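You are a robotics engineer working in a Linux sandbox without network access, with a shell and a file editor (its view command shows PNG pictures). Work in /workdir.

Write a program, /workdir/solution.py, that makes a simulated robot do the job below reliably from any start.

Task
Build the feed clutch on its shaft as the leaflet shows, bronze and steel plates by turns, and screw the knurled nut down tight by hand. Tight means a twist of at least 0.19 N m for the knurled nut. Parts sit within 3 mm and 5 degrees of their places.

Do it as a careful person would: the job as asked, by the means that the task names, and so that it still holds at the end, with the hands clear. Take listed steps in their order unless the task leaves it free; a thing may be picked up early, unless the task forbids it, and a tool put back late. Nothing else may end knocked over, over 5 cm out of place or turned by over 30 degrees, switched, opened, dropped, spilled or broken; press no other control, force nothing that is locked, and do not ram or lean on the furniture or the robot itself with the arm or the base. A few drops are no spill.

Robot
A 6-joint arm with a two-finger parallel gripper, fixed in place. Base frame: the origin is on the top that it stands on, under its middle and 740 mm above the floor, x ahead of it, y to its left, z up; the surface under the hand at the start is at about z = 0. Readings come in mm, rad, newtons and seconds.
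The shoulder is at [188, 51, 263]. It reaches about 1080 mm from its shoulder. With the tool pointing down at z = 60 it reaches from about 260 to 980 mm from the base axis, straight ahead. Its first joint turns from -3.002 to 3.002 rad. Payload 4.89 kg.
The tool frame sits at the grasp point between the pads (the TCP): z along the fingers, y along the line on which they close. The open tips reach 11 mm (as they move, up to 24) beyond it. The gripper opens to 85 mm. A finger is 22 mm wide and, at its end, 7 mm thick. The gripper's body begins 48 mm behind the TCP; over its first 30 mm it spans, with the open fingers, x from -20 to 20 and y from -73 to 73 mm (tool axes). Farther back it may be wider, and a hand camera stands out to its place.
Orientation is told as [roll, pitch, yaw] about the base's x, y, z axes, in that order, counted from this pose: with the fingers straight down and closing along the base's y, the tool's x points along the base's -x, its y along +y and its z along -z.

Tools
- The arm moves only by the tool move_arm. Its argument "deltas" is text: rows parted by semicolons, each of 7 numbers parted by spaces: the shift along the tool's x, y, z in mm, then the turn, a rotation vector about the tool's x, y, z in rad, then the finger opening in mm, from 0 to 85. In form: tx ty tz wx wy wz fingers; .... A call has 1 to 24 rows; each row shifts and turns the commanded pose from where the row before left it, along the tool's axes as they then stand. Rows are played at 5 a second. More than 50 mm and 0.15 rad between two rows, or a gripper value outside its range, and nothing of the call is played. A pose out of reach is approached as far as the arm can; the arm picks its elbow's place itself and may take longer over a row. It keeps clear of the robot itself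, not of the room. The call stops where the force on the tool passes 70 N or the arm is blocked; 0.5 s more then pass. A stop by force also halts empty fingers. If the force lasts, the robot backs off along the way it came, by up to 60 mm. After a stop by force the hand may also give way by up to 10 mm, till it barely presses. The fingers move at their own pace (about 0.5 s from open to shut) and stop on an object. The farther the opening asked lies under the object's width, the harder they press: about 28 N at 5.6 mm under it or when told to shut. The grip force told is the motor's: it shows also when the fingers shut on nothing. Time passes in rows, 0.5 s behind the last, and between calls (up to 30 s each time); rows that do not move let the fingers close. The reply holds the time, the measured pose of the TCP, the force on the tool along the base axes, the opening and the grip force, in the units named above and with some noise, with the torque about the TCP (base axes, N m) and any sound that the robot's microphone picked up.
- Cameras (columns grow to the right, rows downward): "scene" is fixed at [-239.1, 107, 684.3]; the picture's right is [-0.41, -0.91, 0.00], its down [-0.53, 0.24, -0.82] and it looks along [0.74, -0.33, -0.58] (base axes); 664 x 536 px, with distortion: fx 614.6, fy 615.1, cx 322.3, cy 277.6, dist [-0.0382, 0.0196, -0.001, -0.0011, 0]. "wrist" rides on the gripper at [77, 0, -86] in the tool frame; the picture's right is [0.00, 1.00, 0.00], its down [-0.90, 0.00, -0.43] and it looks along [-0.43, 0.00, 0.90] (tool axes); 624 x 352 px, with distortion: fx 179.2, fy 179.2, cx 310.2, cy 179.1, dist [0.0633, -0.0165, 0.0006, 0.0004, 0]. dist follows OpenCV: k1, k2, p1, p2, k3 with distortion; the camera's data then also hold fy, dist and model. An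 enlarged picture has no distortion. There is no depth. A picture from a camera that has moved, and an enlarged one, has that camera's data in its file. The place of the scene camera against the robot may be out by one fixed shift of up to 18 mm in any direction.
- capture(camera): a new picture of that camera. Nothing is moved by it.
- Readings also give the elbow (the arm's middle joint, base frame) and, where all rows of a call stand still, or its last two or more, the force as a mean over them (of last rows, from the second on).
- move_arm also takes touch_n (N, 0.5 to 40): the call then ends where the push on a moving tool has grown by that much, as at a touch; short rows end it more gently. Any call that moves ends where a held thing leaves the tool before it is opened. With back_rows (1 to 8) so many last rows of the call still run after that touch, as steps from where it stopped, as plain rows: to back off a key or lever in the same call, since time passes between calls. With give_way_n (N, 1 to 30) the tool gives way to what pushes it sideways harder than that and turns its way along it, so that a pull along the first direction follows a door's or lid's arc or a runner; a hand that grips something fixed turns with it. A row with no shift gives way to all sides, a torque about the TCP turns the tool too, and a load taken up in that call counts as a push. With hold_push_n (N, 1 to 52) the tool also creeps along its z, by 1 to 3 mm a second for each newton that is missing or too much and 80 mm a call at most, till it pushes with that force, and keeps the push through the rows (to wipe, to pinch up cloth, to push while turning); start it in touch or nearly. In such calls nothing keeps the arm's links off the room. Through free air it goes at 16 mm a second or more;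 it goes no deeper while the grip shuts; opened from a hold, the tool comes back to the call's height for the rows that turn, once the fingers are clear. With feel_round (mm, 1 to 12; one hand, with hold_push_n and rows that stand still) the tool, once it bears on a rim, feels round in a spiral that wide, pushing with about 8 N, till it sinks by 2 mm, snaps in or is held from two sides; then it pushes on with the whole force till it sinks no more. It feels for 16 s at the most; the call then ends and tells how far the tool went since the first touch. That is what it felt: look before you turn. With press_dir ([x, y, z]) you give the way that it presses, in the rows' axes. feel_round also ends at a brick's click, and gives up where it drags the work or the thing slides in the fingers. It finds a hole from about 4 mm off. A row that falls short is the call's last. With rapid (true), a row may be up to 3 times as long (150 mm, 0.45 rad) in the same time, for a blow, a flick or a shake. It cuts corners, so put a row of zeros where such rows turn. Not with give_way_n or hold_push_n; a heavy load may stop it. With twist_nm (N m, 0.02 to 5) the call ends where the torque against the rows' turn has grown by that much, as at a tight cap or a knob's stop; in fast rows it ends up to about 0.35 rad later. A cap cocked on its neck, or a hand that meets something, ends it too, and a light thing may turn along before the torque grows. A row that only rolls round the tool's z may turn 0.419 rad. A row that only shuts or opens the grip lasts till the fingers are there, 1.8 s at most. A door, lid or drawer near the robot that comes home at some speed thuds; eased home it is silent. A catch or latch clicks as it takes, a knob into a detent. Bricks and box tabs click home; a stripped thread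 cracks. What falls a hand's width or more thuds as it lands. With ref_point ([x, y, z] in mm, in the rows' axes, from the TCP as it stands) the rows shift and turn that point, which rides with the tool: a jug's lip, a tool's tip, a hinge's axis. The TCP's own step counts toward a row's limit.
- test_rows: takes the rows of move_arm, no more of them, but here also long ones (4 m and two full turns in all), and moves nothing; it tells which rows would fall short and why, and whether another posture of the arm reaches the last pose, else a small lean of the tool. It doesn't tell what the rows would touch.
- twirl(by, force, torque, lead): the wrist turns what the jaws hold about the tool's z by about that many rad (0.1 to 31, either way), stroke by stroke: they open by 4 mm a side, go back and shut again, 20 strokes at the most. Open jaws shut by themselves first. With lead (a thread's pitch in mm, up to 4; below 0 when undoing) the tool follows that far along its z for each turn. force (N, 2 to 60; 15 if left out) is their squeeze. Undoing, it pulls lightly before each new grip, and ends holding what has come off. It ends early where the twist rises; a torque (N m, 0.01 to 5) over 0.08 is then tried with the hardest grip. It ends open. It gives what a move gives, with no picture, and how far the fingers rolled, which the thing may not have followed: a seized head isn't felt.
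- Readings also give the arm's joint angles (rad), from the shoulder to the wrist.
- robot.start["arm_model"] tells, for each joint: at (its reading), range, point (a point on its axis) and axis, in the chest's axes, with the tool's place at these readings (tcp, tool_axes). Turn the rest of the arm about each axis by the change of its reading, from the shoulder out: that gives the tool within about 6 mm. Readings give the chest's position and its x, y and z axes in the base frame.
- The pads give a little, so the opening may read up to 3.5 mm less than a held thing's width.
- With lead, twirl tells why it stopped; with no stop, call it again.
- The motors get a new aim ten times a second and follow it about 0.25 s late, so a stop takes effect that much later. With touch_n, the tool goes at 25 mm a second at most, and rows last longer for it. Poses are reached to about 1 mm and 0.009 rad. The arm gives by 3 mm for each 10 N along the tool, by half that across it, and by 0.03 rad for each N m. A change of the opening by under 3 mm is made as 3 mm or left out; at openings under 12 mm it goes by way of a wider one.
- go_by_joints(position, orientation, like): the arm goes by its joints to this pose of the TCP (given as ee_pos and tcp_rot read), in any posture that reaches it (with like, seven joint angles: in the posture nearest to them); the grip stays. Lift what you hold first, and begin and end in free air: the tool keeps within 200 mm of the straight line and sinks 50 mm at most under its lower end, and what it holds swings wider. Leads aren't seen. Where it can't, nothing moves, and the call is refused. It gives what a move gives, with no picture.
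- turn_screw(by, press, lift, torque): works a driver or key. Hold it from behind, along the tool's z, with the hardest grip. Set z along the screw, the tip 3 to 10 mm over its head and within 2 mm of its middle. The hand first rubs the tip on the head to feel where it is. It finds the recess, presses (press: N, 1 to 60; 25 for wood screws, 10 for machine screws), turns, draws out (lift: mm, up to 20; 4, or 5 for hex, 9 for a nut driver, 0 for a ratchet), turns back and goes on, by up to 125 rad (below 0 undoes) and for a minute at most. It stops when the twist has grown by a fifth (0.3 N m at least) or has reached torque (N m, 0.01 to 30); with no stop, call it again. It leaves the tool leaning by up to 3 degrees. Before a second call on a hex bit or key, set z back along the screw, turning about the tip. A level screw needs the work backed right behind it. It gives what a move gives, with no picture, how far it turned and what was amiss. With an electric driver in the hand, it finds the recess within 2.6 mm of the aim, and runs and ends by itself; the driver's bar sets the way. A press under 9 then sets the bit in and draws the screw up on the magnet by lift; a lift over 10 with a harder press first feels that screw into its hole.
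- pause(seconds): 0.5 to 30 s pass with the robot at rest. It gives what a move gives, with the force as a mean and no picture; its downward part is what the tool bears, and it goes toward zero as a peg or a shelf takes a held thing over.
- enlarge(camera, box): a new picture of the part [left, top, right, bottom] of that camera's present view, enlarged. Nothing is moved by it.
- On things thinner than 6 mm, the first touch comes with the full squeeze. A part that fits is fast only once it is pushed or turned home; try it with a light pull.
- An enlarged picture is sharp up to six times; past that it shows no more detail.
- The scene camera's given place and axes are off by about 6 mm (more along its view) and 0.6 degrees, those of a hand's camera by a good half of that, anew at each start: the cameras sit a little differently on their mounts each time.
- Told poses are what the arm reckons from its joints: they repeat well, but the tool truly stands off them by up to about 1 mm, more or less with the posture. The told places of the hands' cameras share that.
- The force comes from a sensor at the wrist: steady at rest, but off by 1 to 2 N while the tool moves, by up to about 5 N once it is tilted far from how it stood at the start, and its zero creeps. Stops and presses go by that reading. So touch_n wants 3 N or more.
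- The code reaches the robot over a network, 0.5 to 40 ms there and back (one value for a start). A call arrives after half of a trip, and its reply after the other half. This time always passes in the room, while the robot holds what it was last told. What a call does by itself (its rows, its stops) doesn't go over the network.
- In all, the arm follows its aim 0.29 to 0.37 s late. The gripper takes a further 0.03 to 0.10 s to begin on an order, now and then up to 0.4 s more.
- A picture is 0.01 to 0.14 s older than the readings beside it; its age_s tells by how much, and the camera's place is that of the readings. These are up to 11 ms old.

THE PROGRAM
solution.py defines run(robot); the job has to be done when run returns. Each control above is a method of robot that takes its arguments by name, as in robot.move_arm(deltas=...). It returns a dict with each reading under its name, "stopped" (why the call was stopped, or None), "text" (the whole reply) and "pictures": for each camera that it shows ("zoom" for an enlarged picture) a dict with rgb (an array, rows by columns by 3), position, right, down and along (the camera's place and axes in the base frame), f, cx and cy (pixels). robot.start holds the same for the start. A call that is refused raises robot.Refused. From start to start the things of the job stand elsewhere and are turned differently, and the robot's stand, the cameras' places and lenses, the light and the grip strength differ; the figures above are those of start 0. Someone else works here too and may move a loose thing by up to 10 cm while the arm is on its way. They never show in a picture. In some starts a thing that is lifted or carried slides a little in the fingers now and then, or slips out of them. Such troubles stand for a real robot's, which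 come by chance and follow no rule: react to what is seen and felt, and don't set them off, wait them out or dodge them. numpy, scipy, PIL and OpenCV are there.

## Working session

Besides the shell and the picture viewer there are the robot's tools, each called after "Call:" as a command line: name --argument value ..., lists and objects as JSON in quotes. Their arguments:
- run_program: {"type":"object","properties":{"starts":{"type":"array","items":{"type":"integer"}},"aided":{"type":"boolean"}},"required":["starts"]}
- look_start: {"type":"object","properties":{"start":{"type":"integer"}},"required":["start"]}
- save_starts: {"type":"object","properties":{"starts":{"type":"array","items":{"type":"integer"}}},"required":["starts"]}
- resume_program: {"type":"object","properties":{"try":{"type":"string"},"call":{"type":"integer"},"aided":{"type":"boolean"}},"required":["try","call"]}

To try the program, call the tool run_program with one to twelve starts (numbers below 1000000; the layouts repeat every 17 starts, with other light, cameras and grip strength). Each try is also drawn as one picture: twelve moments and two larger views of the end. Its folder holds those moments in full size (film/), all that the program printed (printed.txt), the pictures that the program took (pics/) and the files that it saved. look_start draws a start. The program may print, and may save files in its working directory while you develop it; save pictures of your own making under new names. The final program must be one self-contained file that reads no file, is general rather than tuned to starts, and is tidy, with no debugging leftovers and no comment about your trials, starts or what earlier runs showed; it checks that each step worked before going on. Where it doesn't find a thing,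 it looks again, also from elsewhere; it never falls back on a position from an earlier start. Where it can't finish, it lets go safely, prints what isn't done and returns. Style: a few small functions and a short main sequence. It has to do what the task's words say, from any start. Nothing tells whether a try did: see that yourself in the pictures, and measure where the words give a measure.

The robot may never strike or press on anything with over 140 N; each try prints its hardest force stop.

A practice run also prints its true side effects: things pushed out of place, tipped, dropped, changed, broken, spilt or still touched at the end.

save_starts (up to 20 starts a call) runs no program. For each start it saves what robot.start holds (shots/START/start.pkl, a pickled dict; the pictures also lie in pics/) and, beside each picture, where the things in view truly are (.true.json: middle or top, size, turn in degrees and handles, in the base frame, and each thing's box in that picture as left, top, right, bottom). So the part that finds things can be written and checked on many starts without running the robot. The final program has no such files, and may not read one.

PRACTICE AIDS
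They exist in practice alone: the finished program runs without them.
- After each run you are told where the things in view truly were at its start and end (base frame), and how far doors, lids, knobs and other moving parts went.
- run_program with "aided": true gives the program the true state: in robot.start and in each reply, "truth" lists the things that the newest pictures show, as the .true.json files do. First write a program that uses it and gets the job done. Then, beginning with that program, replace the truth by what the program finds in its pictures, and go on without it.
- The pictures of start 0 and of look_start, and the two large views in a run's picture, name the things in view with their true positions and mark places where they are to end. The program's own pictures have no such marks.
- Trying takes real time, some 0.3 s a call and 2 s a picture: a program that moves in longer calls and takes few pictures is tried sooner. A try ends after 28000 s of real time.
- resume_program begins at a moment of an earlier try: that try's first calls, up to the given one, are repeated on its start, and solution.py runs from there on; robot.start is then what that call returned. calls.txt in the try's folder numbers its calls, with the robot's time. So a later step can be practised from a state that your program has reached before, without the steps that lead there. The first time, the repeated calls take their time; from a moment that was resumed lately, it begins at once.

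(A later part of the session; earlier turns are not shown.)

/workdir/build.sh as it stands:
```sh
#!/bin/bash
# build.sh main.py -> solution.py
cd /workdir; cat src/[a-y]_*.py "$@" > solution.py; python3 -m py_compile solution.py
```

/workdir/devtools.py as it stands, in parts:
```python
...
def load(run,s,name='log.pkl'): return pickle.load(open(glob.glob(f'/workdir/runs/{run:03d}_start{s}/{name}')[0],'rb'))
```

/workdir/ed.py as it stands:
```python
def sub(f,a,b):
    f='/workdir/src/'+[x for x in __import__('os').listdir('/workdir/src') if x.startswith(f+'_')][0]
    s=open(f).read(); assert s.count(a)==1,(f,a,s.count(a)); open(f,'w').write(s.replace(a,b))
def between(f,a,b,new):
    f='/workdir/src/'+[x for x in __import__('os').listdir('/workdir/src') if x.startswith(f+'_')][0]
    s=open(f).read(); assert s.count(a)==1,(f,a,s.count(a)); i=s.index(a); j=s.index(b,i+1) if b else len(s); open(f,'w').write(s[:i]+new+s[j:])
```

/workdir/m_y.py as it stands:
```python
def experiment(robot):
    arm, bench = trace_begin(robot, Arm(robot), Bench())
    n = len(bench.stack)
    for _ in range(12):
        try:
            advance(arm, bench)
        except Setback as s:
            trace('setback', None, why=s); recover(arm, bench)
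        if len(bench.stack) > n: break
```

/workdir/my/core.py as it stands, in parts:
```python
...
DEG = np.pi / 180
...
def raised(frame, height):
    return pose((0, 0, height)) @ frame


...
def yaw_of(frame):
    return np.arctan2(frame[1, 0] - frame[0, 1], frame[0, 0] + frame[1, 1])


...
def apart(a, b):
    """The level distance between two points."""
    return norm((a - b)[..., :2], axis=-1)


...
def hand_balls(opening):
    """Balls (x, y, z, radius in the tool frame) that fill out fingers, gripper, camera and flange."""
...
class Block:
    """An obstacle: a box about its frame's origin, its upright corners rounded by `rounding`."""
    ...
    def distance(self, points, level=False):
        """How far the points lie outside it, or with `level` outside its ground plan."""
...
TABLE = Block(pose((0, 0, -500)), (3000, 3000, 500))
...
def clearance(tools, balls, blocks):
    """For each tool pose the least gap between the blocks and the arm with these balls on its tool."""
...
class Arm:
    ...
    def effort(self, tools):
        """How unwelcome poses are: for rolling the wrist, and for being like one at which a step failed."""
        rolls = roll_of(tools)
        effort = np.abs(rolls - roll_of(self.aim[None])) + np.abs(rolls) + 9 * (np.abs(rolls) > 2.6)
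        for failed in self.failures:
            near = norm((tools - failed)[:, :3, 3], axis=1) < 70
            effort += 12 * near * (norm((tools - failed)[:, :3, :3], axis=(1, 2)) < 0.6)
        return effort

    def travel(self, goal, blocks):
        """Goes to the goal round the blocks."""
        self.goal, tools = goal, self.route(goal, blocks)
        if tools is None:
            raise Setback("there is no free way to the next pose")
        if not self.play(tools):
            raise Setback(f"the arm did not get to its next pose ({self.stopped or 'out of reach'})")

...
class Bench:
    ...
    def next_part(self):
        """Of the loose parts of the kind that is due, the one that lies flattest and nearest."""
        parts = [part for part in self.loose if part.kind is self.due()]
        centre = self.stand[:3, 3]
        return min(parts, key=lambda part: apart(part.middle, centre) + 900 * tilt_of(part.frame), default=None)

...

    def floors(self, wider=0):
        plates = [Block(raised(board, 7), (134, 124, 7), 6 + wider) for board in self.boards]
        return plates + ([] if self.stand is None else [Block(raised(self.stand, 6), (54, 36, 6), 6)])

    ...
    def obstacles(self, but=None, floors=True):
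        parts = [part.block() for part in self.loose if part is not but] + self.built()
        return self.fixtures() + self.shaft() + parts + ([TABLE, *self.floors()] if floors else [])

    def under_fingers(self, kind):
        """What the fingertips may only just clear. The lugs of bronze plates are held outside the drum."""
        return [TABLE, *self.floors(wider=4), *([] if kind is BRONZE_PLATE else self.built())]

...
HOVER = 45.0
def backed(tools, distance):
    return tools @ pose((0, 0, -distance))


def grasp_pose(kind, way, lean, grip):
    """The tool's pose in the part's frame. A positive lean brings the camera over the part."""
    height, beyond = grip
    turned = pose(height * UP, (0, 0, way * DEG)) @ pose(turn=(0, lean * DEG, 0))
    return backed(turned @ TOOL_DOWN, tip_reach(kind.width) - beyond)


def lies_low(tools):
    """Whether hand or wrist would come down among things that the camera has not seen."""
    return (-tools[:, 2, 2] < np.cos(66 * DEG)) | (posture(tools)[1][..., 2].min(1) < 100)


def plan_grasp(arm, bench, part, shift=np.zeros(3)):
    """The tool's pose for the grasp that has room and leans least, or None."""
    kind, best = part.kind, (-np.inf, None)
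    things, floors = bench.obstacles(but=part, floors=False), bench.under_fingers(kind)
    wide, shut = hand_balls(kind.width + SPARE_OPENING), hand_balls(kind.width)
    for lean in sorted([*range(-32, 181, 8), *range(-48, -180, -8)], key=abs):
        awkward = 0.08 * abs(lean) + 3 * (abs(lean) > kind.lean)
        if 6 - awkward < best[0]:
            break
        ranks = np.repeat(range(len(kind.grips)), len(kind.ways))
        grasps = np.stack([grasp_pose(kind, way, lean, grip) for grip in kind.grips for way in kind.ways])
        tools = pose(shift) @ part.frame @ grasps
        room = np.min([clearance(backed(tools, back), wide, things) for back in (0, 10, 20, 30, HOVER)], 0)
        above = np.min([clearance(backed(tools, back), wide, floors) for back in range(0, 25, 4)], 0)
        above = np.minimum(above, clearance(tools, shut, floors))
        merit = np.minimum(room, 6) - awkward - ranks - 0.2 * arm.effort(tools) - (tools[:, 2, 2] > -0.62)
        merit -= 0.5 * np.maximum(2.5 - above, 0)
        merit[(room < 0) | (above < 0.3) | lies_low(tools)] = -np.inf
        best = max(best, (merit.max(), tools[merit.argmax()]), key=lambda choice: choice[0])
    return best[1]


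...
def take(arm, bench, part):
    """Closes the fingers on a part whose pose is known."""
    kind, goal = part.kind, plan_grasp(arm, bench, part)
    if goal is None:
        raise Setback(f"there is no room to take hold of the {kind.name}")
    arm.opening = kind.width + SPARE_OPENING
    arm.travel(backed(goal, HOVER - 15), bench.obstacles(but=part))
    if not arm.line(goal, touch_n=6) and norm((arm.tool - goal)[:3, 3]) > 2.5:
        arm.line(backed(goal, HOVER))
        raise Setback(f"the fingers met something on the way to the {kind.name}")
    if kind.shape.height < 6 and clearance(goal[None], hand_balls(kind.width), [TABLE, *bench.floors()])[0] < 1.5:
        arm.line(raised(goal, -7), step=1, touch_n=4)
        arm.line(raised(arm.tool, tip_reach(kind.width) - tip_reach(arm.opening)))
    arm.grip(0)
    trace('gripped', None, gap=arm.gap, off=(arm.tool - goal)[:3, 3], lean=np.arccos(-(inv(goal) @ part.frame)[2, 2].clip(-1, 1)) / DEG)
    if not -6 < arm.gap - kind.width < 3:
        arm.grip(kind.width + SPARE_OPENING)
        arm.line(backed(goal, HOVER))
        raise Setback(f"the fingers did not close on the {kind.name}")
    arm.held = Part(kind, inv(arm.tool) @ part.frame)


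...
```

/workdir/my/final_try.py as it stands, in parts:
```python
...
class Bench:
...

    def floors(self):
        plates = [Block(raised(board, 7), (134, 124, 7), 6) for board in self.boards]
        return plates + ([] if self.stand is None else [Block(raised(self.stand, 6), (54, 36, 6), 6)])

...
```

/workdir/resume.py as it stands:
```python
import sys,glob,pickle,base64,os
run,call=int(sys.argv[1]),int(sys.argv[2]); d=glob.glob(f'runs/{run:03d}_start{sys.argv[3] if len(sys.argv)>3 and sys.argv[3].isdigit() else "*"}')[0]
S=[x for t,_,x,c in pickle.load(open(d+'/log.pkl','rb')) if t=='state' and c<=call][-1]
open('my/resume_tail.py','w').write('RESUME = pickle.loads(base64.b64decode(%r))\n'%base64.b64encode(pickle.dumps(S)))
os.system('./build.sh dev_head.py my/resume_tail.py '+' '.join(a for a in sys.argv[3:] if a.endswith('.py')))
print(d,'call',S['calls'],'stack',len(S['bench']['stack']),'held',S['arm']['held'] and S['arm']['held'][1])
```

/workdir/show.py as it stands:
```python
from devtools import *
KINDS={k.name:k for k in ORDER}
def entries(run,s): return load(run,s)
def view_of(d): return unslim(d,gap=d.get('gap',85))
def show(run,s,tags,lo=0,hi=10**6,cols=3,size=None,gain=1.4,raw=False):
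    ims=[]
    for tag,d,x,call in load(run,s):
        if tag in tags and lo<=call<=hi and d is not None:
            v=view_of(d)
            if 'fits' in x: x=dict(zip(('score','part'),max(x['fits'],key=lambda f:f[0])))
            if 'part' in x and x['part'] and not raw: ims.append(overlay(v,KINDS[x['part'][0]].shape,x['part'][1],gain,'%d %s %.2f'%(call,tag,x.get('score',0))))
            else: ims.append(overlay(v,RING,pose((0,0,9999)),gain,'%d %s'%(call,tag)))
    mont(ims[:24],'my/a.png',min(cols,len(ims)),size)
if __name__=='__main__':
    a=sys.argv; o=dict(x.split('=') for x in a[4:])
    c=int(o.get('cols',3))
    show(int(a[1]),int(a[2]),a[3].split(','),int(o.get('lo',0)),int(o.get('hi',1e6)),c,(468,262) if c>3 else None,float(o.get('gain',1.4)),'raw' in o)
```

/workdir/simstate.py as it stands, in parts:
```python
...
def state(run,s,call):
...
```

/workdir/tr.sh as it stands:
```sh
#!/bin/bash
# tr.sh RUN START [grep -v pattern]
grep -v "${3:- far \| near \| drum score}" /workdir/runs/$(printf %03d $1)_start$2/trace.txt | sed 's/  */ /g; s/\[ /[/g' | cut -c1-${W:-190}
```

```bash
cd /workdir; cat src/b_shapes.py | sed -n 60,190p; cat t47.py; cat simstate.py
```

```text
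        self.rims = np.vstack([np.c_[xy, np.full(len(xy), z)] for *heights, xy, _ in self.walls for z in heights])
        cells = np.argwhere(self.solid)
        self.body = self.corner + self.CELL * cells[::len(cells) // 300]
        self.ends = [(self._wall_ends(xy, normal, top + 1), self._wall_ends(xy, normal, foot - 1))
                     for foot, top, xy, normal in self.walls]

    @staticmethod
    def _spread(loop):
        """Evenly spaced points round a loop, and the outward normal at each."""
        closed = np.vstack([loop, loop[:1]])
        sides = np.diff(closed, axis=0)
        run = np.r_[0, np.cumsum(norm(sides, axis=1))]
        count = int(np.clip(run[-1] / 1.3, 30, 140))
        at = (np.arange(count) + 0.5) * run[-1] / count
        points = np.stack([np.interp(at, run, closed[:, i]) for i in (0, 1)], 1)
        return points, unit(sides[np.searchsorted(run, at) - 1]) @ [[0, -1], [1, 0]]

    def _wall_ends(self, xy, normal, z):
        """Where a wall does not simply go on as the wall of the prism at height z."""
        within, beyond = (self.contains(np.c_[xy + d * normal, np.full(len(xy), z)]) for d in (-1.3, 0.6))
        return ~within | beyond

    def contains(self, points):
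        cells = np.clip((points - self.corner) / self.CELL + 0.5, 0, np.array(self.solid.shape) - 1).astype(int)
        return self.solid[cells[..., 0], cells[..., 1], cells[..., 2]]

    def edges(self, eye):
        """Points on the edges that face an eye in the shape's frame, and their directions."""
        points, along = [], []
        for (foot, top, xy, normal), ends in zip(self.walls, self.ends):
            facing = ((eye[:2] - xy) * normal).sum(1) > 0
            tangent = np.c_[-normal[:, 1], normal[:, 0], np.zeros(len(xy))]
            for z, open_face, real in zip((top, foot), (eye[2] > top, eye[2] < foot), ends):
                shown = real & ((facing | open_face) if self.creases else (facing != open_face))
                points.append(np.c_[xy[shown], np.full(shown.sum(), z)])
                along.append(tangent[shown])
            flanks = np.where(facing[:, None], xy, np.roll(xy, 1, 0))[facing != np.roll(facing, 1)]
            for flank, z in product(flanks, np.arange(foot + 2, top - 1, 2.0)):
                points.append([[*flank, z]])
                along.append([UP])
        return np.vstack(points), np.vstack(along)


SHAFT_SEAT, THREAD_TOP, SHAFT_TOP = 34.0, 130.5, 134.0
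DOUBLE_D = flatted(8.3, 13.7)
RING = Shape((0.6, 3.4, circle(16.92), circle(8.25)), creases=False)
DRUM_WALL = [(10, 43.5, sector(26.7, 30.9, 20.2 * DEG, 69.8 * DEG)), (43.5, 47, sector(28.1, 30.9, 25 * DEG, 65 * DEG))]
DRUM = Shape((0, 10, circle(28), circle(8.3)),
             *[(foot, top, rotated(wall, i * np.pi / 2)) for i in range(4) for foot, top, wall in DRUM_WALL], dark=True)
HUB = Shape((0, 4, circle(25), DOUBLE_D), (4, 37.5, toothed(12, 15, 5, 6), DOUBLE_D), (37.5, 42, circle(12), DOUBLE_D))
BRONZE = Shape((0.35, 3.15, toothed(25.8, 30.5, 15.2, 4), circle(16)))
STEEL = Shape((0.35, 2.45, circle(25), toothed(12.5, 15.7, 6.3, 6)))
PRESSURE = Shape((0, 10.1, circle(24.6), circle(12.5)), (10.1, 13, circle(22), circle(8.3)))
SPRING = Shape((2.2, 20.8, circle(15.8), circle(9.4)), creases=False)
COLLAR = Shape((0.65, 4.35, circle(16.92), circle(6.2)), creases=False)
NUT = Shape((1.1, 12.9, circle(18.05), circle(6.3)), creases=False)
STAND = Shape((0, 12, oblong(120, 84, 6)), (12, 26, circle(22)), (26, 29, circle(10)), (29, 32, circle(12)),
              *[(12, 13.5, circle(7.2) + xy) for xy in product((-48, 48), (-30, 30))],
              (32, 112, flatted(8, 13)), (112, THREAD_TOP, circle(5.6)), (THREAD_TOP, SHAFT_TOP, circle(4.9)))
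BOARD = Shape((0, 14, oblong(280, 260, 6)))


def shades(rgb):
    """Lightness, red over green and green over blue, as logarithms. A deep yellow has too little blue to measure."""
    red, green, blue = np.moveaxis(np.log(rgb + 8), -1, 0)
    return np.stack([(red + green + blue) / 3, red - green, np.minimum(green - blue, 1.3)], -1)


def likeness(colours, tint, spread):
    return np.exp(-(((colours[..., 1:] - tint) / spread) ** 2).sum(-1)).astype(np.float32)


@dataclass(eq=False)
class Kind:
    """What is known of one kind of part beforehand."""
    name: str
    shape: Shape
    rise: float                      # how much higher the next part sits
    width: float                     # between the fingers
    grips: tuple                     # (height of the grip on the part, length of finger beyond it), best first
    lean: float = 1.0                # degrees that the hand may lean while it sets the part on the shaft
    ways: list = range(0, 360, 15)   # directions in which the fingers may close on it
    folds: int = 0                   # it looks the same so many times in a turn; 0 if round
    reversible: bool = True          # it may go on either way up
    tint: tuple = (0.03, 0.03)       # red over green and green over blue, against the grey bench
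    light: tuple = (-0.3, 9)         # range of its lightness, likewise
    plain: float = 0.4               # how plainly it shows on what it lies on, at the least

    def suits(self, colours, shadow=0.0, sheen=0.0):
        """How well these shades agree with the kind's own, from 0 to 1."""
        lit = (colours[..., 0] > self.light[0] - shadow) & (colours[..., 0] < self.light[1] + sheen)
        return lit * likeness(colours, self.tint, 0.14 + 0.2 * self.tint[1] ** 2)


ON_DRUM_WALLS = [wall + aside for wall in range(45, 360, 90) for aside in (0, -13, 13)]
THRUST_RING = Kind("thrust ring", RING, 4, 34, ((2, 4), (2, 1.4)), 40, tint=(0.23, 0.73), light=(-0.7, 9))
CLUTCH_DRUM = Kind("clutch drum", DRUM, 10, 61, ((36, 10), (40, 7), (30, 3)), 40, ON_DRUM_WALLS, 4, False,
                   light=(-9, -0.35))
SPLINED_HUB = Kind("splined hub", HUB, 4, 30, ((31, 6), (22, 4)), 40, range(0, 360, 30), 2, False,
                   tint=(0.07, 0.09), light=(-0.3, -0.05), plain=0.22)
BRONZE_PLATE = Kind("bronze plate", BRONZE, 3.5, 61, ((1.75, 3.75), (1.75, 1.2)), 25, range(0, 360, 90), 4,
                    tint=(0.44, 0.67), light=(-0.7, 9), plain=0.28)
STEEL_PLATE = Kind("steel plate", STEEL, 2.8, 50, ((1.4, 3.2), (1.4, 2.0), (1.4, 0.9)), folds=6, plain=0.3)
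PRESSURE_PLATE = Kind("pressure plate", PRESSURE, 13, 49, ((7, 3), (0, 4.5)), reversible=False,
                      light=(-9, -0.2), plain=0.45)
CLUTCH_SPRING = Kind("clutch spring", SPRING, 23, 31, ((13, 8), (16, 6), (19, 4)), 40,
                     tint=(0.23, 1.12), light=(-1.2, 9), plain=0.25)
SPRING_COLLAR = Kind("spring collar", COLLAR, 5, 34, ((2.5, 2.5), (2.5, 1.8)), plain=0.45)
KNURLED_NUT = Kind("knurled nut", NUT, 14, 35, ((7, 4.5), (10, 3.5), (11.5, 2)), light=(-9, -0.2))
PLATES = (BRONZE_PLATE, STEEL_PLATE)
ORDER = [THRUST_RING, CLUTCH_DRUM, SPLINED_HUB, *[BRONZE_PLATE, STEEL_PLATE] * 4, BRONZE_PLATE,
         PRESSURE_PLATE, CLUTCH_SPRING, SPRING_COLLAR, KNURLED_NUT]


@dataclass(eq=False)
class Part:
    kind: Kind
    frame: np.ndarray

    @property
    def middle(self):
        return carry(self.frame, UP * self.kind.shape.height / 2)

    def block(self, margin=3.0):
        return post(self.frame, self.kind.shape.radius, self.kind.shape.height, margin)

    def hides(self, points):
        return self.kind.shape.contains(carry(inv(self.frame), points))
from simstate import *
import importlib.util
sp=importlib.util.spec_from_file_location('old','my/final_v2.py'); O=importlib.util.module_from_spec(sp); sys.modules['old']=O; sp.loader.exec_module(O)
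import core, types
old=types.FunctionType(O.plan_grasp.__code__,core.__dict__,'f',O.plan_grasp.__defaults__)
from multiprocessing import Pool
def one(a):
    run,s=a; L=load(run,s); out=[]; n=0
    for t,v,x,c in L:
        if t=='near' and x['score']>.28:
            a,b=state(run,s,c); p=b.next_part()
            if p is None: continue
            p.frame=x['part'][1]; a.aim=a.tool=v['tool']; n+=1
            g0,g1=old(a,b,p),plan_grasp(a,b,p)
            f=lambda g: None if g is None else 'lean %.0f z %.1f floor %.1f'%(np.arccos(-(inv(g)@p.frame)[2,2].clip(-1,1))/DEG,g[2,3],min(clearance(backed(g,k)[None],hand_balls(p.kind.width+12),b.floors())[0] for k in (0,4,8,14)))
            if (g0 is None)!=(g1 is None) or (g0 is not None and not np.allclose(g0,g1)): out.append(f'{s} {c} {p.kind.name} tilt {tilt_of(p.frame)/DEG:.0f}: {f(g0)} -> {f(g1)}')
    return n,out
if __name__=='__main__':
    J=[(r,int(d.split('start')[1])) for r in (44,57) for d in sorted(glob.glob(f'runs/{r:03d}_start*'))]
    R=Pool(4).map(one,J); print(sum(r[0] for r in R),'grasps')
    for r in R: print('\n'.join(r[1][:4]),end='\n' if r[1] else '')
    for s in (197,):
        for t,v,x,c in load(57,s):
            if t=='held' and x['part'][0]=='thrust ring':
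                grey=[x for t,_,x,c in load(57,s) if t=='state'][-1]['bench']['grey']; print(c,x['score'],view_of(v).shade_of(RING,x['part'][1])-grey)
from show import *
exec(open('dev_head.py').read().split('STATE = {}')[0])
import core
core.trace=lambda *a,**k:None
class A(Arm):
    def __init__(s): s.played=[]; s.failures=[]
    def play(s,tools,**o):
        s.played+=list(tools); s.tool=s.aim=tools[-1]; return True
def state(run,s,call):
    S=[x for t,_,x,c in load(run,s) if t=='state' and c<=call][-1]
    b=Bench(); a=A()
    for k,v in S['bench'].items(): setattr(b,k,thaw(v))
    for k,v in S['arm'].items():
        if k!='lens': setattr(a,k,thaw(v))
    if not isinstance(b.fallen,set): b.fallen=set()
    return a,b
```

```bash
cd /workdir; W=220 ./tr.sh 58 106 zzz | head -50; echo ----; W=220 ./tr.sh 59 106 zzz | head -30; ls shots/106; python3 - <<'E'
import json,glob
for f in glob.glob('shots/106/pics/*scene*.true.json'):
    d=json.load(open(f))
    for t in (d if isinstance(d,list) else d.get('things',d)):
        print(t)
E
```

```text
343 far score=0.62 part=clutch spring [121.2 -227.8 0. ] yaw 1.9 tilt 0.0
345 near score=0.56 part=clutch spring [121.2 -227.9 0. ] yaw 0.6 tilt 0.0
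348 setback why=the fingers met something on the way to the clutch spring
353 survey missing=[]
355 far score=0.59 part=clutch spring [121.2 -228.3 0. ] yaw -1.4 tilt 0.0
357 near score=0.57 part=clutch spring [121.3 -227.8 0. ] yaw 1.5 tilt 0.0
360 setback why=the fingers met something on the way to the clutch spring
400 survey missing=['clutch spring']
400 setback why=the clutch spring is nowhere to be seen
403 seated score=0.14 part=clutch spring [521.1 -275.8 93.8] yaw -180.0 tilt 0.1 off=[0.03 0.04 0.12]
405 seated score=0.13 part=clutch spring [521.1 -275.8 94.9] yaw -180.0 tilt 0.1 off=[0.04 0.02 1.22]
407 seated score=0.15 part=clutch spring [521. -275.8 93.4] yaw 179.8 tilt 0.1 off=[-0.02 0.02 -0.34]
457 survey missing=[]
460 far score=0.49 part=clutch spring [117. -224.9 7.6] yaw 138.3 tilt 37.1
462 near score=0.48 part=clutch spring [122.4 -229.2 0. ] yaw 7.5 tilt 0.0
465 gripped gap=32.00 off=[-0.07 -0.56 0.56] lean=56.00
466 ! move_arm t=637 F=[-0.2, -0.3, -3.3] gap=32.0 out of reach, approached as far as the arm can: row 1 (row 1: the arm would meet the robot's body; short by 5.0 mm and 0.0 rad)
469 put part=clutch spring [676.6 -290.4 14.3] yaw -105.2 tilt 0.1 stop=stopped in row 10: the force on the tool
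473 far score=0.64 part=clutch spring [678.7 -290. 14. ] yaw 1.2 tilt 0.0
475 near score=0.65 part=clutch spring [678.8 -289.6 14. ] yaw 8.8 tilt 0.0
478 gripped gap=30.80 off=[-0.03 -0.48 -0.19] lean=0.00
481 held score=0.72 part=clutch spring [522.3 -278.1 148.4] yaw -0.7 tilt 10.9 expected=[520.7 -275.4 146.2]
483 lowered short=21.24 at=[0.45 -0.97 115.43]
484 pressed turn=0 short=21.14
485 pressed turn=3 short=20.64
486 pressed turn=-6 short=20.84
487 pressed turn=10 short=20.14
488 pressed turn=-14 short=15.64
489 lowered short=4.54 at=[0.45 -1.63 98.71]
490 pressed turn=0 short=3.44
491 pressed turn=3 short=3.24
492 pressed turn=-6 short=2.94
493 pressed turn=10 short=2.94
494 pressed turn=-14 short=2.64
495 pressed turn=7 short=2.64
499 seated score=0.59 part=clutch spring [520.8 -275.7 92.7] yaw -179.7 tilt 0.5 off=[-0.26 0.17 -0.96]
cpu 40
----
343 far score=0.60 part=clutch spring [121.2 -228. 0. ] yaw 0.4 tilt 0.0
345 near score=0.55 part=clutch spring [121.3 -228. 0. ] yaw 2.2 tilt 0.0
cpu 9
pics
start.pkl
{'name': 'thrust ring', 'centre': [877.0, -358.0, 26.0], 'size': [34.0, 34.0, 4.0], 'yaw': -177.0, 'tilt': 0, 'foot_top_z': [24.0, 28.0], 'box': [168, 280, 183, 295]}
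{'name': 'clutch drum', 'centre': [884.0, -484.0, 24.0], 'size': [62.0, 62.0, 47.0], 'yaw': 125.0, 'tilt': 0, 'foot_top_z': [0.0, 47.0], 'box': [136, 224, 171, 257]}
{'name': 'splined hub', 'centre': [557.0, -389.0, 21.0], 'size': [50.0, 50.0, 42.0], 'yaw': 165.0, 'tilt': 0, 'foot_top_z': [0.0, 42.0], 'box': [290, 211, 312, 233]}
{'name': 'lugged bronze plate', 'centre': [867.0, -178.0, 26.0], 'size': [61.0, 61.0, 4.0], 'yaw': 167.0, 'tilt': 0, 'foot_top_z': [24.0, 28.0], 'box': [195, 345, 224, 374]}
{'name': 'splined steel plate', 'centre': [396.0, -182.0, 26.0], 'size': [50.0, 50.0, 3.0], 'yaw': 180.0, 'tilt': 0, 'foot_top_z': [24.0, 27.0], 'box': [393, 258, 415, 280]}
{'name': 'lugged bronze plate', 'centre': [775.0, -183.0, 26.0], 'size': [61.0, 61.0, 4.0], 'yaw': 175.0, 'tilt': 0, 'foot_top_z': [24.0, 28.0], 'box': [233, 325, 263, 354]}
{'name': 'splined steel plate', 'centre': [308.0, -155.0, 26.0], 'size': [50.0, 50.0, 3.0], 'yaw': -146.0, 'tilt': 0, 'foot_top_z': [24.0, 27.0], 'box': [433, 253, 455, 274]}
{'name': 'lugged bronze plate', 'centre': [684.0, -188.0, 26.0], 'size': [61.0, 61.0, 4.0], 'yaw': -177.0, 'tilt': 0, 'foot_top_z': [24.0, 28.0], 'box': [272, 306, 300, 333]}
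{'name': 'splined steel plate', 'centre': [220.0, -128.0, 26.0], 'size': [50.0, 50.0, 3.0], 'yaw': -112.0, 'tilt': 0, 'foot_top_z': [24.0, 27.0], 'box': [472, 248, 494, 269]}
{'name': 'lugged bronze plate', 'centre': [872.0, -268.0, 26.0], 'size': [61.0, 61.0, 4.0], 'yaw': -169.0, 'tilt': 0, 'foot_top_z': [24.0, 28.0], 'box': [178, 309, 206, 336]}
{'name': 'splined steel plate', 'centre': [369.0, -268.0, 26.0], 'size': [50.0, 50.0, 3.0], 'yaw': -78.0, 'tilt': 0, 'foot_top_z': [24.0, 27.0], 'box': [386, 221, 408, 242]}
{'name': 'lugged bronze plate', 'centre': [780.0, -273.0, 26.0], 'size': [61.0, 61.0, 4.0], 'yaw': -161.0, 'tilt': 0, 'foot_top_z': [24.0, 28.0], 'box': [218, 291, 243, 315]}
{'name': 'pressure plate', 'centre': [209.0, -266.0, 21.0], 'size': [50.0, 50.0, 13.0], 'yaw': 69.0, 'tilt': 0, 'foot_top_z': [14.0, 27.0], 'box': [446, 196, 469, 217]}
{'name': 'clutch spring', 'centre': [120.0, -227.0, 12.0], 'size': [32.0, 32.0, 23.0], 'yaw': 95.0, 'tilt': 0, 'foot_top_z': [0.0, 23.0], 'box': [489, 200, 501, 215]}
{'name': 'spring collar', 'centre': [343.0, -354.0, 27.0], 'size': [34.0, 34.0, 5.0], 'yaw': 163.0, 'tilt': 0, 'foot_top_z': [24.0, 29.0], 'box': [384, 189, 398, 203]}
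{'name': 'knurled nut', 'centre': [238.0, -475.0, 7.0], 'size': [36.0, 36.0, 14.0], 'yaw': -165.0, 'tilt': 0, 'foot_top_z': [0.0, 14.0], 'box': [397, 134, 413, 150]}
```

```bash
cd /workdir; cat > t48.py <<'E'
from simstate import *
import core
np.set_printoptions(precision=1,suppress=True,linewidth=150)
L=load(58,106)
for t,v,x,c in L:
    if t=='near':
        a,b=state(58,106,c); p=b.next_part(); p.frame=x['part'][1]; a.aim=a.tool=v['tool']; break
print(p.frame[:3,3], [ (bd[:3,3], yaw_of(bd)/DEG) for bd in b.boards])
for f in b.floors(): print('floor dist', f.distance(p.middle,level=True))
print([(q.kind.name,q.middle) for q in b.loose])
print([(q.frame[:3,3],q.rounding) for q in b.pegs if apart(q.frame[:3,3],p.middle)<200])
kind=p.kind
things=b.obstacles(but=p,floors=False)
for spare in (12,8):
  wide,shut=hand_balls(kind.width+spare),hand_balls(kind.width)
  for grip in ((13,8),(16,6),(19,4),(20,2),(21,1),(17,3),(21,4)):
    res=[]
    for lean in [*range(-72,73,4)]:
        ways=np.arange(0,360,5)
        tools=p.frame@np.stack([grasp_pose(kind,w,lean,grip) for w in ways])
        room=np.min([clearance(backed(tools,k),wide,things) for k in (0,10,20,30,HOVER)],0)
        fl=[TABLE,*b.floors()]
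        above=np.min([clearance(backed(tools,k),wide,fl) for k in range(0,25,4)],0)
        above=np.minimum(above,clearance(tools,shut,fl))
        m=np.minimum(room,above); m[lies_low(tools)]=-99
        i=m.argmax()
        if m[i]>0: res.append(f'{lean}:{ways[i]} r{room[i]:.1f} a{above[i]:.1f}')
    print(spare,grip,res)
E
python3 t48.py
```

```text
Traceback (most recent call last):
  File "/workdir/t48.py", line 7, in <module>
    a,b=state(58,106,c); p=b.next_part(); p.frame=x['part'][1]; a.aim=a.tool=v['tool']; break
        ~~~~~^^^^^^^^^^
  File "/workdir/simstate.py", line 10, in state
    S=[x for t,_,x,c in load(run,s) if t=='state' and c<=call][-1]
      ~~~~~~~~~~~~~~~~~~~~~~~~~~~~~~~~~~~~~~~~~~~~~~~~~~~~~~~~^^^^
IndexError: list index out of range
```

```bash
cd /workdir; python3 show.py 58 106 far,near lo=343 hi=357 cols=2; ls runs/058_start106 runs/058_start106/film | head -40
```

```text
runs/058_start106:
calls.txt
film
film.png
log.pkl
pics
printed.txt
solution.py
trace.txt

runs/058_start106/film:
00_0s.png
01_27s.png
02_53s.png
03_89s.png
04_130s.png
05_170s.png
06_215s.png
07_270s.png
08_337s.png
09_468s.png
10_584s.png
11_693s.png
```

```bash
cd /workdir; sed -i 's/a,b=state(58,106,c)/a,b=state(57,106,343)/' t48.py; python3 t48.py
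```

```text
[ 121.2 -227.9    0. ] [(array([ 780.7, -269.6,    0. ]), np.float64(3.1898372169395373)), (array([ 285.5, -237.5,    0. ]), np.float64(162.8463751170472))]
floor dist 516.0925874623699
floor dist 19.817642535464444
floor dist 340.0533437012528
[('knurled nut', array([ 237.7, -476.2,    7. ])), ('spring collar', array([ 343.1, -355.7,   26.5])), ('clutch spring', array([ 121.2, -227.9,   11.5]))]
[(array([ 307.6, -156.3,   12. ]), 22), (array([ 307.6, -156.3,   15. ]), 16), (array([ 219.9, -129. ,   12. ]), 22), (array([ 219.9, -129. ,   15. ]), 16)]
12 (13, 8) ['48:340 r2.5 a0.3']
12 (16, 6) ['48:335 r1.9 a1.0', '52:340 r4.3 a1.8', '56:340 r7.3 a0.7']
12 (19, 4) ['48:325 r1.1 a0.9', '52:335 r2.4 a2.5', '56:340 r4.8 a3.1', '60:340 r8.0 a2.2']
12 (20, 2) ['-48:145 r0.8 a1.7', '-28:110 r2.2 a0.0', '28:290 r2.2 a0.0', '48:325 r0.8 a1.7', '52:330 r2.8 a2.4', '56:340 r4.3 a4.0', '60:340 r7.6 a3.2']
12 (21, 1) ['-48:140 r2.6 a1.0', '-44:135 r1.6 a0.8', '-40:130 r0.9 a1.4', '-36:120 r3.4 a0.9', '-32:115 r3.1 a1.4', '-28:105 r5.4 a1.9', '28:285 r5.4 a1.9', '32:295 r3.1 a1.4', '36:300 r3.4 a0.9', '40:310 r0.9 a1.4', '44:315 r1.6 a0.8', '48:320 r2.6 a1.0', '52:330 r2.5 a3.1', '56:335 r4.8 a3.9', '60:340 r7.2 a3.9']
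12 (17, 3) ['48:335 r0.6 a1.7', '52:340 r3.1 a2.5', '56:340 r6.4 a1.5', '60:340 r9.7 a0.5']
12 (21, 4) ['-48:140 r1.6 a1.3', '48:320 r1.6 a1.3', '52:325 r3.1 a1.9', '56:335 r4.1 a3.5', '60:340 r6.5 a3.9']
8 (13, 8) ['48:340 r2.1 a0.3']
8 (16, 6) ['48:335 r1.1 a1.1', '52:340 r3.9 a1.7', '56:340 r7.1 a0.7']
8 (19, 4) ['48:325 r0.8 a1.2', '52:335 r1.8 a2.8', '56:340 r4.3 a3.1', '60:340 r7.6 a2.3']
8 (20, 2) ['-48:140 r2.5 a1.1', '-28:110 r2.4 a0.0', '28:290 r2.4 a0.0', '48:320 r2.5 a1.1', '52:330 r2.2 a2.8', '56:340 r3.7 a4.1', '60:340 r7.1 a3.2']
8 (21, 1) ['-48:140 r2.4 a1.5', '-44:135 r1.5 a0.9', '-40:130 r0.9 a0.9', '-36:120 r3.5 a0.9', '-32:115 r3.2 a1.4', '-28:105 r5.6 a1.9', '28:285 r5.6 a1.9', '32:295 r3.2 a1.4', '36:300 r3.5 a0.9', '40:310 r0.9 a0.9', '44:315 r1.5 a0.9', '48:320 r2.4 a1.5', '52:325 r3.6 a2.4', '56:335 r4.0 a3.8', '60:340 r6.6 a4.0']
8 (17, 3) ['48:330 r1.0 a0.6', '52:340 r2.7 a2.5', '56:340 r6.0 a1.5', '60:340 r9.3 a0.6']
8 (21, 4) ['-48:140 r1.4 a1.6', '-44:135 r0.4 a0.8', '44:315 r0.4 a0.8', '48:320 r1.4 a1.6', '52:325 r2.8 a2.4', '56:335 r3.5 a3.7', '60:340 r6.0 a3.9']
```

View /workdir/my/a.png

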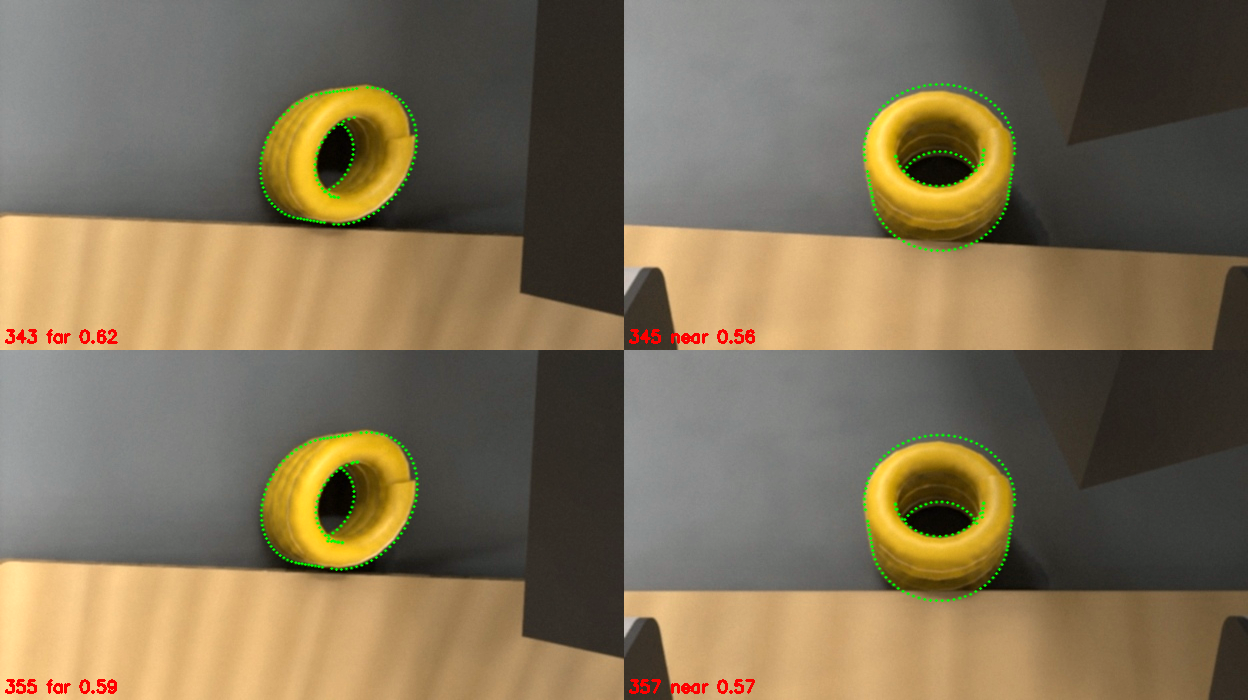

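```bash
cd /workdir; python3 - <<'E'
from ed import sub
sub('f','''    def floors(self, wider=0):
        plates = [Block(raised(board, 7), (134, 124, 7), 6 + wider) for board in self.boards]''','''    def floors(self):
        plates = [Block(raised(board, 7), (134, 124, 7), 6) for board in self.boards]''')
sub('f','*self.floors(wider=4)','*self.floors()')
sub('h','merit -= 0.5 * np.maximum(2.5 - above, 0)','merit -= kind.shape.height / 10 * np.maximum(2.5 - above, 0)')
sub('h','''    arm.travel(backed(goal, HOVER - 15), bench.obstacles(but=part))
''','''    arm.travel(backed(goal, HOVER - 15), bench.obstacles(but=part))
    arm.goal = goal
''')
sub('d','''            near = norm((tools - failed)[:, :3, 3], axis=1) < 70
            effort += 12 * near * (norm((tools - failed)[:, :3, :3], axis=(1, 2)) < 0.6)''','''            away, alike = norm((tools - failed)[:, :3, 3], axis=1), norm((tools - failed)[:, :3, :3], axis=(1, 2)) < 0.6
            effort += 12 * alike * (away < 70) + 12 * alike * (away < 2)''')
sub('b','((13, 8), (16, 6), (19, 4)), 40,','((13, 8), (16, 6), (19, 4), (21, 4)), 40,')
E
./build.sh dev_head.py; python3 t47.py 2>&1 | tail -30; python3 resume.py 57 343 106 m_y.py
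```

```text
399 grasps
49 317 clutch spring tilt 28: lean 48 z 33.3 floor 9.9 -> lean 48 z 35.8 floor 14.6
51 375 knurled nut tilt 32: lean 16 z 32.3 floor 2.3 -> lean 16 z 35.8 floor 6.0
106 345 clutch spring tilt 0: lean 56 z 25.7 floor -1.1 -> lean 56 z 31.8 floor 3.0
106 360 clutch spring tilt 0: lean 56 z 25.7 floor 0.6 -> lean 56 z 29.8 floor 3.0
106 465 clutch spring tilt 0: lean 56 z 25.7 floor -0.2 -> lean 56 z 29.8 floor 2.4
106 477 clutch spring tilt 0: lean 56 z 25.7 floor 0.7 -> lean 56 z 29.8 floor 3.1
132 324 clutch spring tilt 31: lean 0 z 31.0 floor 5.0 -> lean 0 z 31.0 floor 4.9
134 350 clutch spring tilt 28: lean 48 z 32.6 floor 9.4 -> lean 48 z 35.2 floor 14.0
185 309 clutch spring tilt 27: lean 48 z 33.1 floor 9.3 -> lean 48 z 35.7 floor 14.0
197 362 steel plate tilt 21: lean 0 z 40.4 floor 3.3 -> lean 0 z 40.4 floor 5.8
197 477 knurled nut tilt 43: lean 8 z 30.1 floor 2.6 -> lean 8 z 33.2 floor 6.3
202 319 clutch spring tilt 29: lean 48 z 33.0 floor 9.9 -> lean 48 z 35.5 floor 14.6
217 315 clutch spring tilt 32: lean 0 z 30.7 floor 5.1 -> lean 0 z 30.7 floor 4.9
79 0.8984812580487259 [-0.14  0.24  0.81]
93 0.4810750442728235 [-0.13  0.23  0.69]
106 0.5804340718835194 [-0.65  0.07  0.47]
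123 0.896881838498113 [-0.19  0.24  0.81]
runs/057_start106 call 341 stack 13 held None
```

Call:
resume_program --try "057_start106" --call 341

```text
start 106: the program ran to its end; ended at 573 s after 47 calls; force stops 0; side effects: none; picture: runs/061_start106/film.png
truly, at the start (base frame, mm): thrust ring middle [877.0, -358.0, 26.0], turned -177.0 degrees; clutch drum middle [884.0, -484.0, 24.0], turned 125.0 degrees; splined hub middle [557.0, -389.0, 21.0], turned 165.0 degrees; lugged bronze plate middle [867.0, -178.0, 26.0], turned 167.0 degrees; splined steel plate middle [396.0, -182.0, 26.0], turned 180.0 degrees; lugged bronze plate middle [775.0, -183.0, 26.0], turned 175.0 degrees; splined steel plate middle [308.0, -155.0, 26.0], turned -146.0 degrees; lugged bronze plate middle [684.0, -188.0, 26.0], turned -177.0 degrees; splined steel plate middle [220.0, -128.0, 26.0], turned -112.0 degrees; lugged bronze plate middle [872.0, -268.0, 26.0], turned -169.0 degrees; splined steel plate middle [369.0, -268.0, 26.0], turned -78.0 degrees; lugged bronze plate middle [780.0, -273.0, 26.0], turned -161.0 degrees; pressure plate middle [209.0, -266.0, 21.0], turned 69.0 degrees; clutch spring middle [120.0, -227.0, 12.0], turned 95.0 degrees; spring collar middle [343.0, -354.0, 27.0], turned 163.0 degrees; knurled nut middle [238.0, -475.0, 7.0], turned -165.0 degrees
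truly, at the end (base frame, mm): clutch drum middle [520.0, -275.0, 62.0], turned 96.0 degrees; lugged bronze plate middle [520.0, -275.0, 79.0], turned 96.0 degrees; lugged bronze plate middle [520.0, -275.0, 66.0], turned -177.0 degrees; lugged bronze plate middle [520.0, -275.0, 54.0], turned -177.0 degrees; lugged bronze plate middle [520.0, -276.0, 73.0], turned -174.0 degrees; lugged bronze plate middle [520.0, -275.0, 60.0], turned -174.0 degrees; pressure plate middle [520.0, -275.0, 87.0], turned 125.0 degrees; clutch spring middle [520.0, -275.0, 105.0], turned -23.0 degrees; spring collar middle [343.0, -354.0, 27.0], turned 163.0 degrees; knurled nut middle [238.0, -475.0, 7.0], turned -165.0 degrees; parts board middle [283.0, -236.0, 14.0], turned 163.0 degrees; leaflet middle [531.0, -555.0, 133.0], turned -179.0 degrees; parts board middle [780.0, -268.0, 14.0], turned -177.0 degrees
```

```bash
cd /workdir; W=200 ./tr.sh 61 106 zzz | head -50; python3 resume.py 57 432 202 m_y.py
```

```text
343 far score=0.58 part=clutch spring [121.4 -227.9 0. ] yaw 3.2 tilt 0.0
345 near score=0.44 part=clutch spring [121.9 -228.3 0. ] yaw 6.4 tilt 0.0
348 setback why=the fingers met something on the way to the clutch spring
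356 survey missing=[]
358 far score=0.61 part=clutch spring [121.3 -228.1 0. ] yaw 6.5 tilt 0.0
360 near score=0.47 part=clutch spring [121.9 -228.3 0. ] yaw 16.6 tilt 0.0
363 gripped gap=31.10 off=[0.44 0.26 -0.24] lean=56.00
364 ! move_arm t=536 F=[-1.0, -0.9, -3.6] gap=31.1 out of reach, approached as far as the arm can: row 1 (row 1: the arm would meet the robot's body; short by 9.0 mm and 0.0 rad)
367 put part=clutch spring [677.3 -289.9 13.9] yaw -104.9 tilt 0.3 stop=stopped in row 12: the force on the tool
371 far score=0.64 part=clutch spring [679.3 -290.3 14. ] yaw 1.8 tilt 0.0
373 near score=0.64 part=clutch spring [679.3 -289.8 14. ] yaw 9.2 tilt 0.0
376 gripped gap=31.70 off=[-0.37 -0.19 0.11] lean=0.00
379 held score=0.72 part=clutch spring [521. -276.5 146.9] yaw 16.0 tilt 1.4 expected=[521.1 -276.2 146.8]
384 lowered short=0.22 at=[0.24 -0.06 94.41]
388 seated score=0.64 part=clutch spring [520.9 -275.7 93. ] yaw -179.6 tilt 0.4 off=[-0.13 0.1 -0.69]
cpu 33
runs/057_start202 call 430 stack 13 held None
```

```bash
cd /workdir; grep -nE '^\s*(34[4-9]|36[0-4])\b' runs/061_start106/calls.txt | cut -c1-420; python3 - <<'E'
from show import *
L=load(61,106)
print([ (t,c) for t,v,x,c in L][:30])
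E
grep -n "34[5-8]" runs/061_start106/trace.txt | cut -c1-300
```

```text
344:344 492.0 s move_arm
345:345 492.0 s enlarge
346:346 500.3 s move_arm
347:347 502.0 s move_arm
348:348 502.8 s move_arm
349:349 507.4 s move_arm
360:360 522.2 s enlarge
361:361 531.3 s move_arm
362:362 533.1 s move_arm
363:363 534.7 s move_arm
364:364 535.9 s move_arm
[('far', 343), ('near', 345), ('setback', 348), ('fit', 356), ('survey', 356), ('far', 358), ('near', 360), ('gripped', 363), ('put', 367), ('far', 371), ('near', 373), ('gripped', 376), ('held', 379), ('lowered', 384), ('seated', 388)]
2:345 near score=0.44 part=clutch spring [ 121.9 -228.3    0. ] yaw 6.4 tilt 0.0
3:348 setback why=the fingers met something on the way to the clutch spring
```

```bash
cd /workdir; cat dev_head.py | sed -n 1,140p; cat m_z.py
```

```text
import pickle, time, traceback, base64, types
LOG = []
RESUME = None
np.set_printoptions(suppress=True, precision=2, linewidth=200)
KINDS = {k.name: k for k in ORDER}
def slim(v):
    return None if v is None else dict(rgb=cv2.imencode('.jpg', v.rgb.astype(np.uint8), [1, 97])[1], told=v.told, camera=v.camera, f=v.focal, c=v.centre, tool=v.tool, gap=v.gap)
def plain(x):
    if isinstance(x, Part): return (x.kind.name, x.frame.copy())
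    if isinstance(x, Exception): return str(x)
    if isinstance(x, dict): return {getattr(k, 'name', k): plain(v) for k, v in x.items()}
    if isinstance(x, (list, tuple)): return [plain(v) for v in x]
    return x
def freeze(x):
    if isinstance(x, Part): return ('Part', x.kind.name, x.frame.copy())
    if isinstance(x, Kind): return ('Kind', x.name)
    if isinstance(x, Block): return ('Block', x.frame, x.half, x.rounding, x.margin)
    if isinstance(x, set): return ('set', [k.name for k in x])
    if isinstance(x, list): return [freeze(v) for v in x]
    return x
def thaw(x):
    if isinstance(x, tuple) and x and isinstance(x[0], str) and x[0] == 'set': return {KINDS[n] for n in x[1]}
    if isinstance(x, tuple) and x and isinstance(x[0], str): return Part(KINDS[x[1]], x[2]) if x[0] == 'Part' else KINDS[x[1]] if x[0] == 'Kind' else Block(*x[1:])
    if isinstance(x, list): return [thaw(v) for v in x]
    return x
STATE = {}
def snapshot():
    arm, bench = STATE['arm'], STATE['bench']
    a = {k: freeze(v) for k, v in vars(arm).items() if k not in ('robot', 'lens')}
    a['lens'] = dict(f=arm.lens['f'], cx=arm.lens['cx'], cy=arm.lens['cy'], shape=arm.lens['rgb'].shape)
    return dict(arm=a, bench={k: freeze(v) for k, v in vars(bench).items()}, calls=STATE['calls'])
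def trace(tag, view, **data):
    if data.pop('state', False): LOG.append(('state', None, snapshot(), STATE['calls']))
    LOG.append((tag, slim(view), plain(data), STATE['calls']))
    if tag in ('wide', 'fit', 'cal'): return
    def show(v):
        if isinstance(v, Part): return '%s %s yaw %.1f tilt %.1f' % (v.kind.name, v.frame[:3, 3].round(1), yaw_of(v.frame) / DEG, tilt_of(v.frame) / DEG)
        if isinstance(v, np.ndarray) and v.shape == (4, 4): return '%s' % v[:3, 3].round(1)
        if isinstance(v, (float, np.floating)): return '%.2f' % v
        return str(v)
    STATE['out'].write('%d %s %s\n' % (STATE['calls'], tag, ' '.join('%s=%s' % (k, show(v)) for k, v in data.items()))); STATE['out'].flush()
def trace_step(arm, bench):
    LOG.append(('state', None, snapshot(), STATE['calls']))
def instrument(robot):
    STATE.update(calls=0, out=open('trace.txt', 'w'))
    orig = Arm.picture
    def pic(self, *a):
        v = orig(self, *a); v.tool = self.tool.copy(); v.gap = self.gap; return v
    Arm.picture = pic
    for name in ('move_arm', 'enlarge', 'twirl', 'pause', 'test_rows', 'capture'):
        def wrap(f, name=name):
            def g(**k):
                r = f(**k); STATE['calls'] += 1; STATE['reply'] = r
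                extra = [l for l in r['text'].split('\n') if not l.startswith(('t:', 'ee_pos', 'tcp_rot', 'joint', 'elbow', 'chest', 'finger_', 'contact_force', 'mean force', 'ft_torque'))]
                extra = [l for l in extra if l and 'changed by as much as was asked' not in l and 'hardest press of' not in l and 'stops so far' not in l]
                if name != 'enlarge' and extra:
                    STATE['out'].write('%d   ! %s t=%.0f F=%s gap=%s %s\n' % (STATE['calls'], name, r['t'], r['contact_force'], r['finger_gap'], ' | '.join(extra)))
                return r
            return g
        setattr(robot, name, wrap(getattr(robot, name)))
def trace_begin(robot, arm, bench):
    STATE.update(arm=arm, bench=bench)
    if RESUME:
        for k, v in RESUME['arm'].items():
            if k != 'lens': setattr(arm, k, thaw(v))
        for k, v in RESUME['bench'].items(): setattr(bench, k, thaw(v))
        STATE['calls'] = RESUME['calls']
    return arm, bench
real_run = run
def experiment(robot): real_run(robot)
def run(robot):
    instrument(robot)
    if RESUME:
        lens = dict(RESUME['arm']['lens']); lens['rgb'] = np.zeros(lens['shape'], np.uint8)
        robot.start['pictures'] = dict(wrist=lens)
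    try:
        experiment(robot)
    except BaseException:
        traceback.print_exc()
    STATE['out'].write('cpu %.0f\n' % time.process_time()); STATE['out'].flush()
    pickle.dump(LOG, open('log.pkl', 'wb'))

def experiment(robot):
    arm, bench = trace_begin(robot, Arm(robot), Bench())
    orig = robot.move_arm
    def g(**k):
        r = orig(**k)
        print(STATE['calls'], {a: b for a, b in k.items() if a != 'deltas'}, k['deltas'][:70], '\n    ', r['ee_pos'], r['contact_force'], r['ft_torque'], r['finger_gap'], r['stopped'])
        return r
    robot.move_arm = g
    advance(arm, bench)
```

```bash
cd /workdir; python3 resume.py 57 343 106 m_z.py
```

```text
runs/057_start106 call 341 stack 13 held None
```

Call:
resume_program --try "057_start106" --call 341

```text
start 106: the program ran to its end; ended at 505 s after 8 calls; force stops 0; side effects: clutch spring is still touched; picture: runs/062_start106/film.png
truly, at the start (base frame, mm): thrust ring middle [877.0, -358.0, 26.0], turned -177.0 degrees; clutch drum middle [884.0, -484.0, 24.0], turned 125.0 degrees; splined hub middle [557.0, -389.0, 21.0], turned 165.0 degrees; lugged bronze plate middle [867.0, -178.0, 26.0], turned 167.0 degrees; splined steel plate middle [396.0, -182.0, 26.0], turned 180.0 degrees; lugged bronze plate middle [775.0, -183.0, 26.0], turned 175.0 degrees; splined steel plate middle [308.0, -155.0, 26.0], turned -146.0 degrees; lugged bronze plate middle [684.0, -188.0, 26.0], turned -177.0 degrees; splined steel plate middle [220.0, -128.0, 26.0], turned -112.0 degrees; lugged bronze plate middle [872.0, -268.0, 26.0], turned -169.0 degrees; splined steel plate middle [369.0, -268.0, 26.0], turned -78.0 degrees; lugged bronze plate middle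 [780.0, -273.0, 26.0], turned -161.0 degrees; pressure plate middle [209.0, -266.0, 21.0], turned 69.0 degrees; clutch spring middle [120.0, -227.0, 12.0], turned 95.0 degrees; spring collar middle [343.0, -354.0, 27.0], turned 163.0 degrees; knurled nut middle [238.0, -475.0, 7.0], turned -165.0 degrees
truly, at the end (base frame, mm): clutch drum middle [520.0, -275.0, 62.0], turned 96.0 degrees; lugged bronze plate middle [520.0, -275.0, 79.0], turned 96.0 degrees; pressure plate middle [520.0, -275.0, 87.0], turned 125.0 degrees; clutch spring middle [120.0, -226.0, 33.0], turned 94.0 degrees; spring collar middle [343.0, -354.0, 27.0], turned 163.0 degrees; knurled nut middle [238.0, -475.0, 7.0], turned -165.0 degrees; parts board middle [283.0, -236.0, 14.0], turned 163.0 degrees; white tube end middle [-11.0, -216.0, 6.0], turned -180.0 degrees; white oil tube middle [-36.0, -322.0, 3.0]; white tube end middle [-61.0, -216.0, 6.0], turned 180.0 degrees; orange tube end middle [-103.0, -216.0, 6.0], turned -180.0 degrees; orange oil tube middle [-128.0, -322.0, 3.0]; orange tube end middle [-153.0, -216.0, 6.0], turned 180.0 degrees; yellow tube end middle [-195.0, -216.0, 6.0], turned 180.0 degrees
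342 {} -0.11230 0.10552 -35.97867 0.00000 -0.00000 -0.00000 85.00000; 0.00000 
     [176.2, -348.9, 161.8] [0.2, -0.8, -0.2] [0.09, 0.05, 0.0] 85.1 None
344 {} 6.02752 11.06037 13.32635 0.01113 0.10862 0.00721 85.00000; 4.85205 10 
     [170.2, -249.7, 55.0] [-0.7, -1.4, -1.9] [0.2, 0.15, -0.12] 85.1 None
346 {} 1.09646 -2.51466 13.04751 -0.05314 0.00015 0.03443 43.00000 
     [158.8, -247.1, 48.5] [-0.1, -1.7, -2.2] [0.25, 0.21, -0.12] 42.8 None
347 {'touch_n': 6} 0.04916 -0.06565 29.99010 -0.00071 0.00041 -0.00094 43.00000 
     [137.3, -235.6, 31.7] [-0.2, -1.1, -1.7] [0.16, 0.16, -0.07] 42.8 None
348 {} -0.00000 -0.00000 -0.00000 0.00000 0.00000 0.00000 0.00000 
     [137.2, -235.6, 31.8] [-0.7, -0.7, -1.2] [0.17, 0.09, -0.11] 32.0 None
349 {'touch_n': 15} 20.71609 -0.02059 -13.99440 0.00000 0.00000 -0.00000 0.00000 
     [136.9, -235.7, 53.2] [-0.2, -0.7, -3.3] [0.17, 0.23, -0.04] 32.0 None
```

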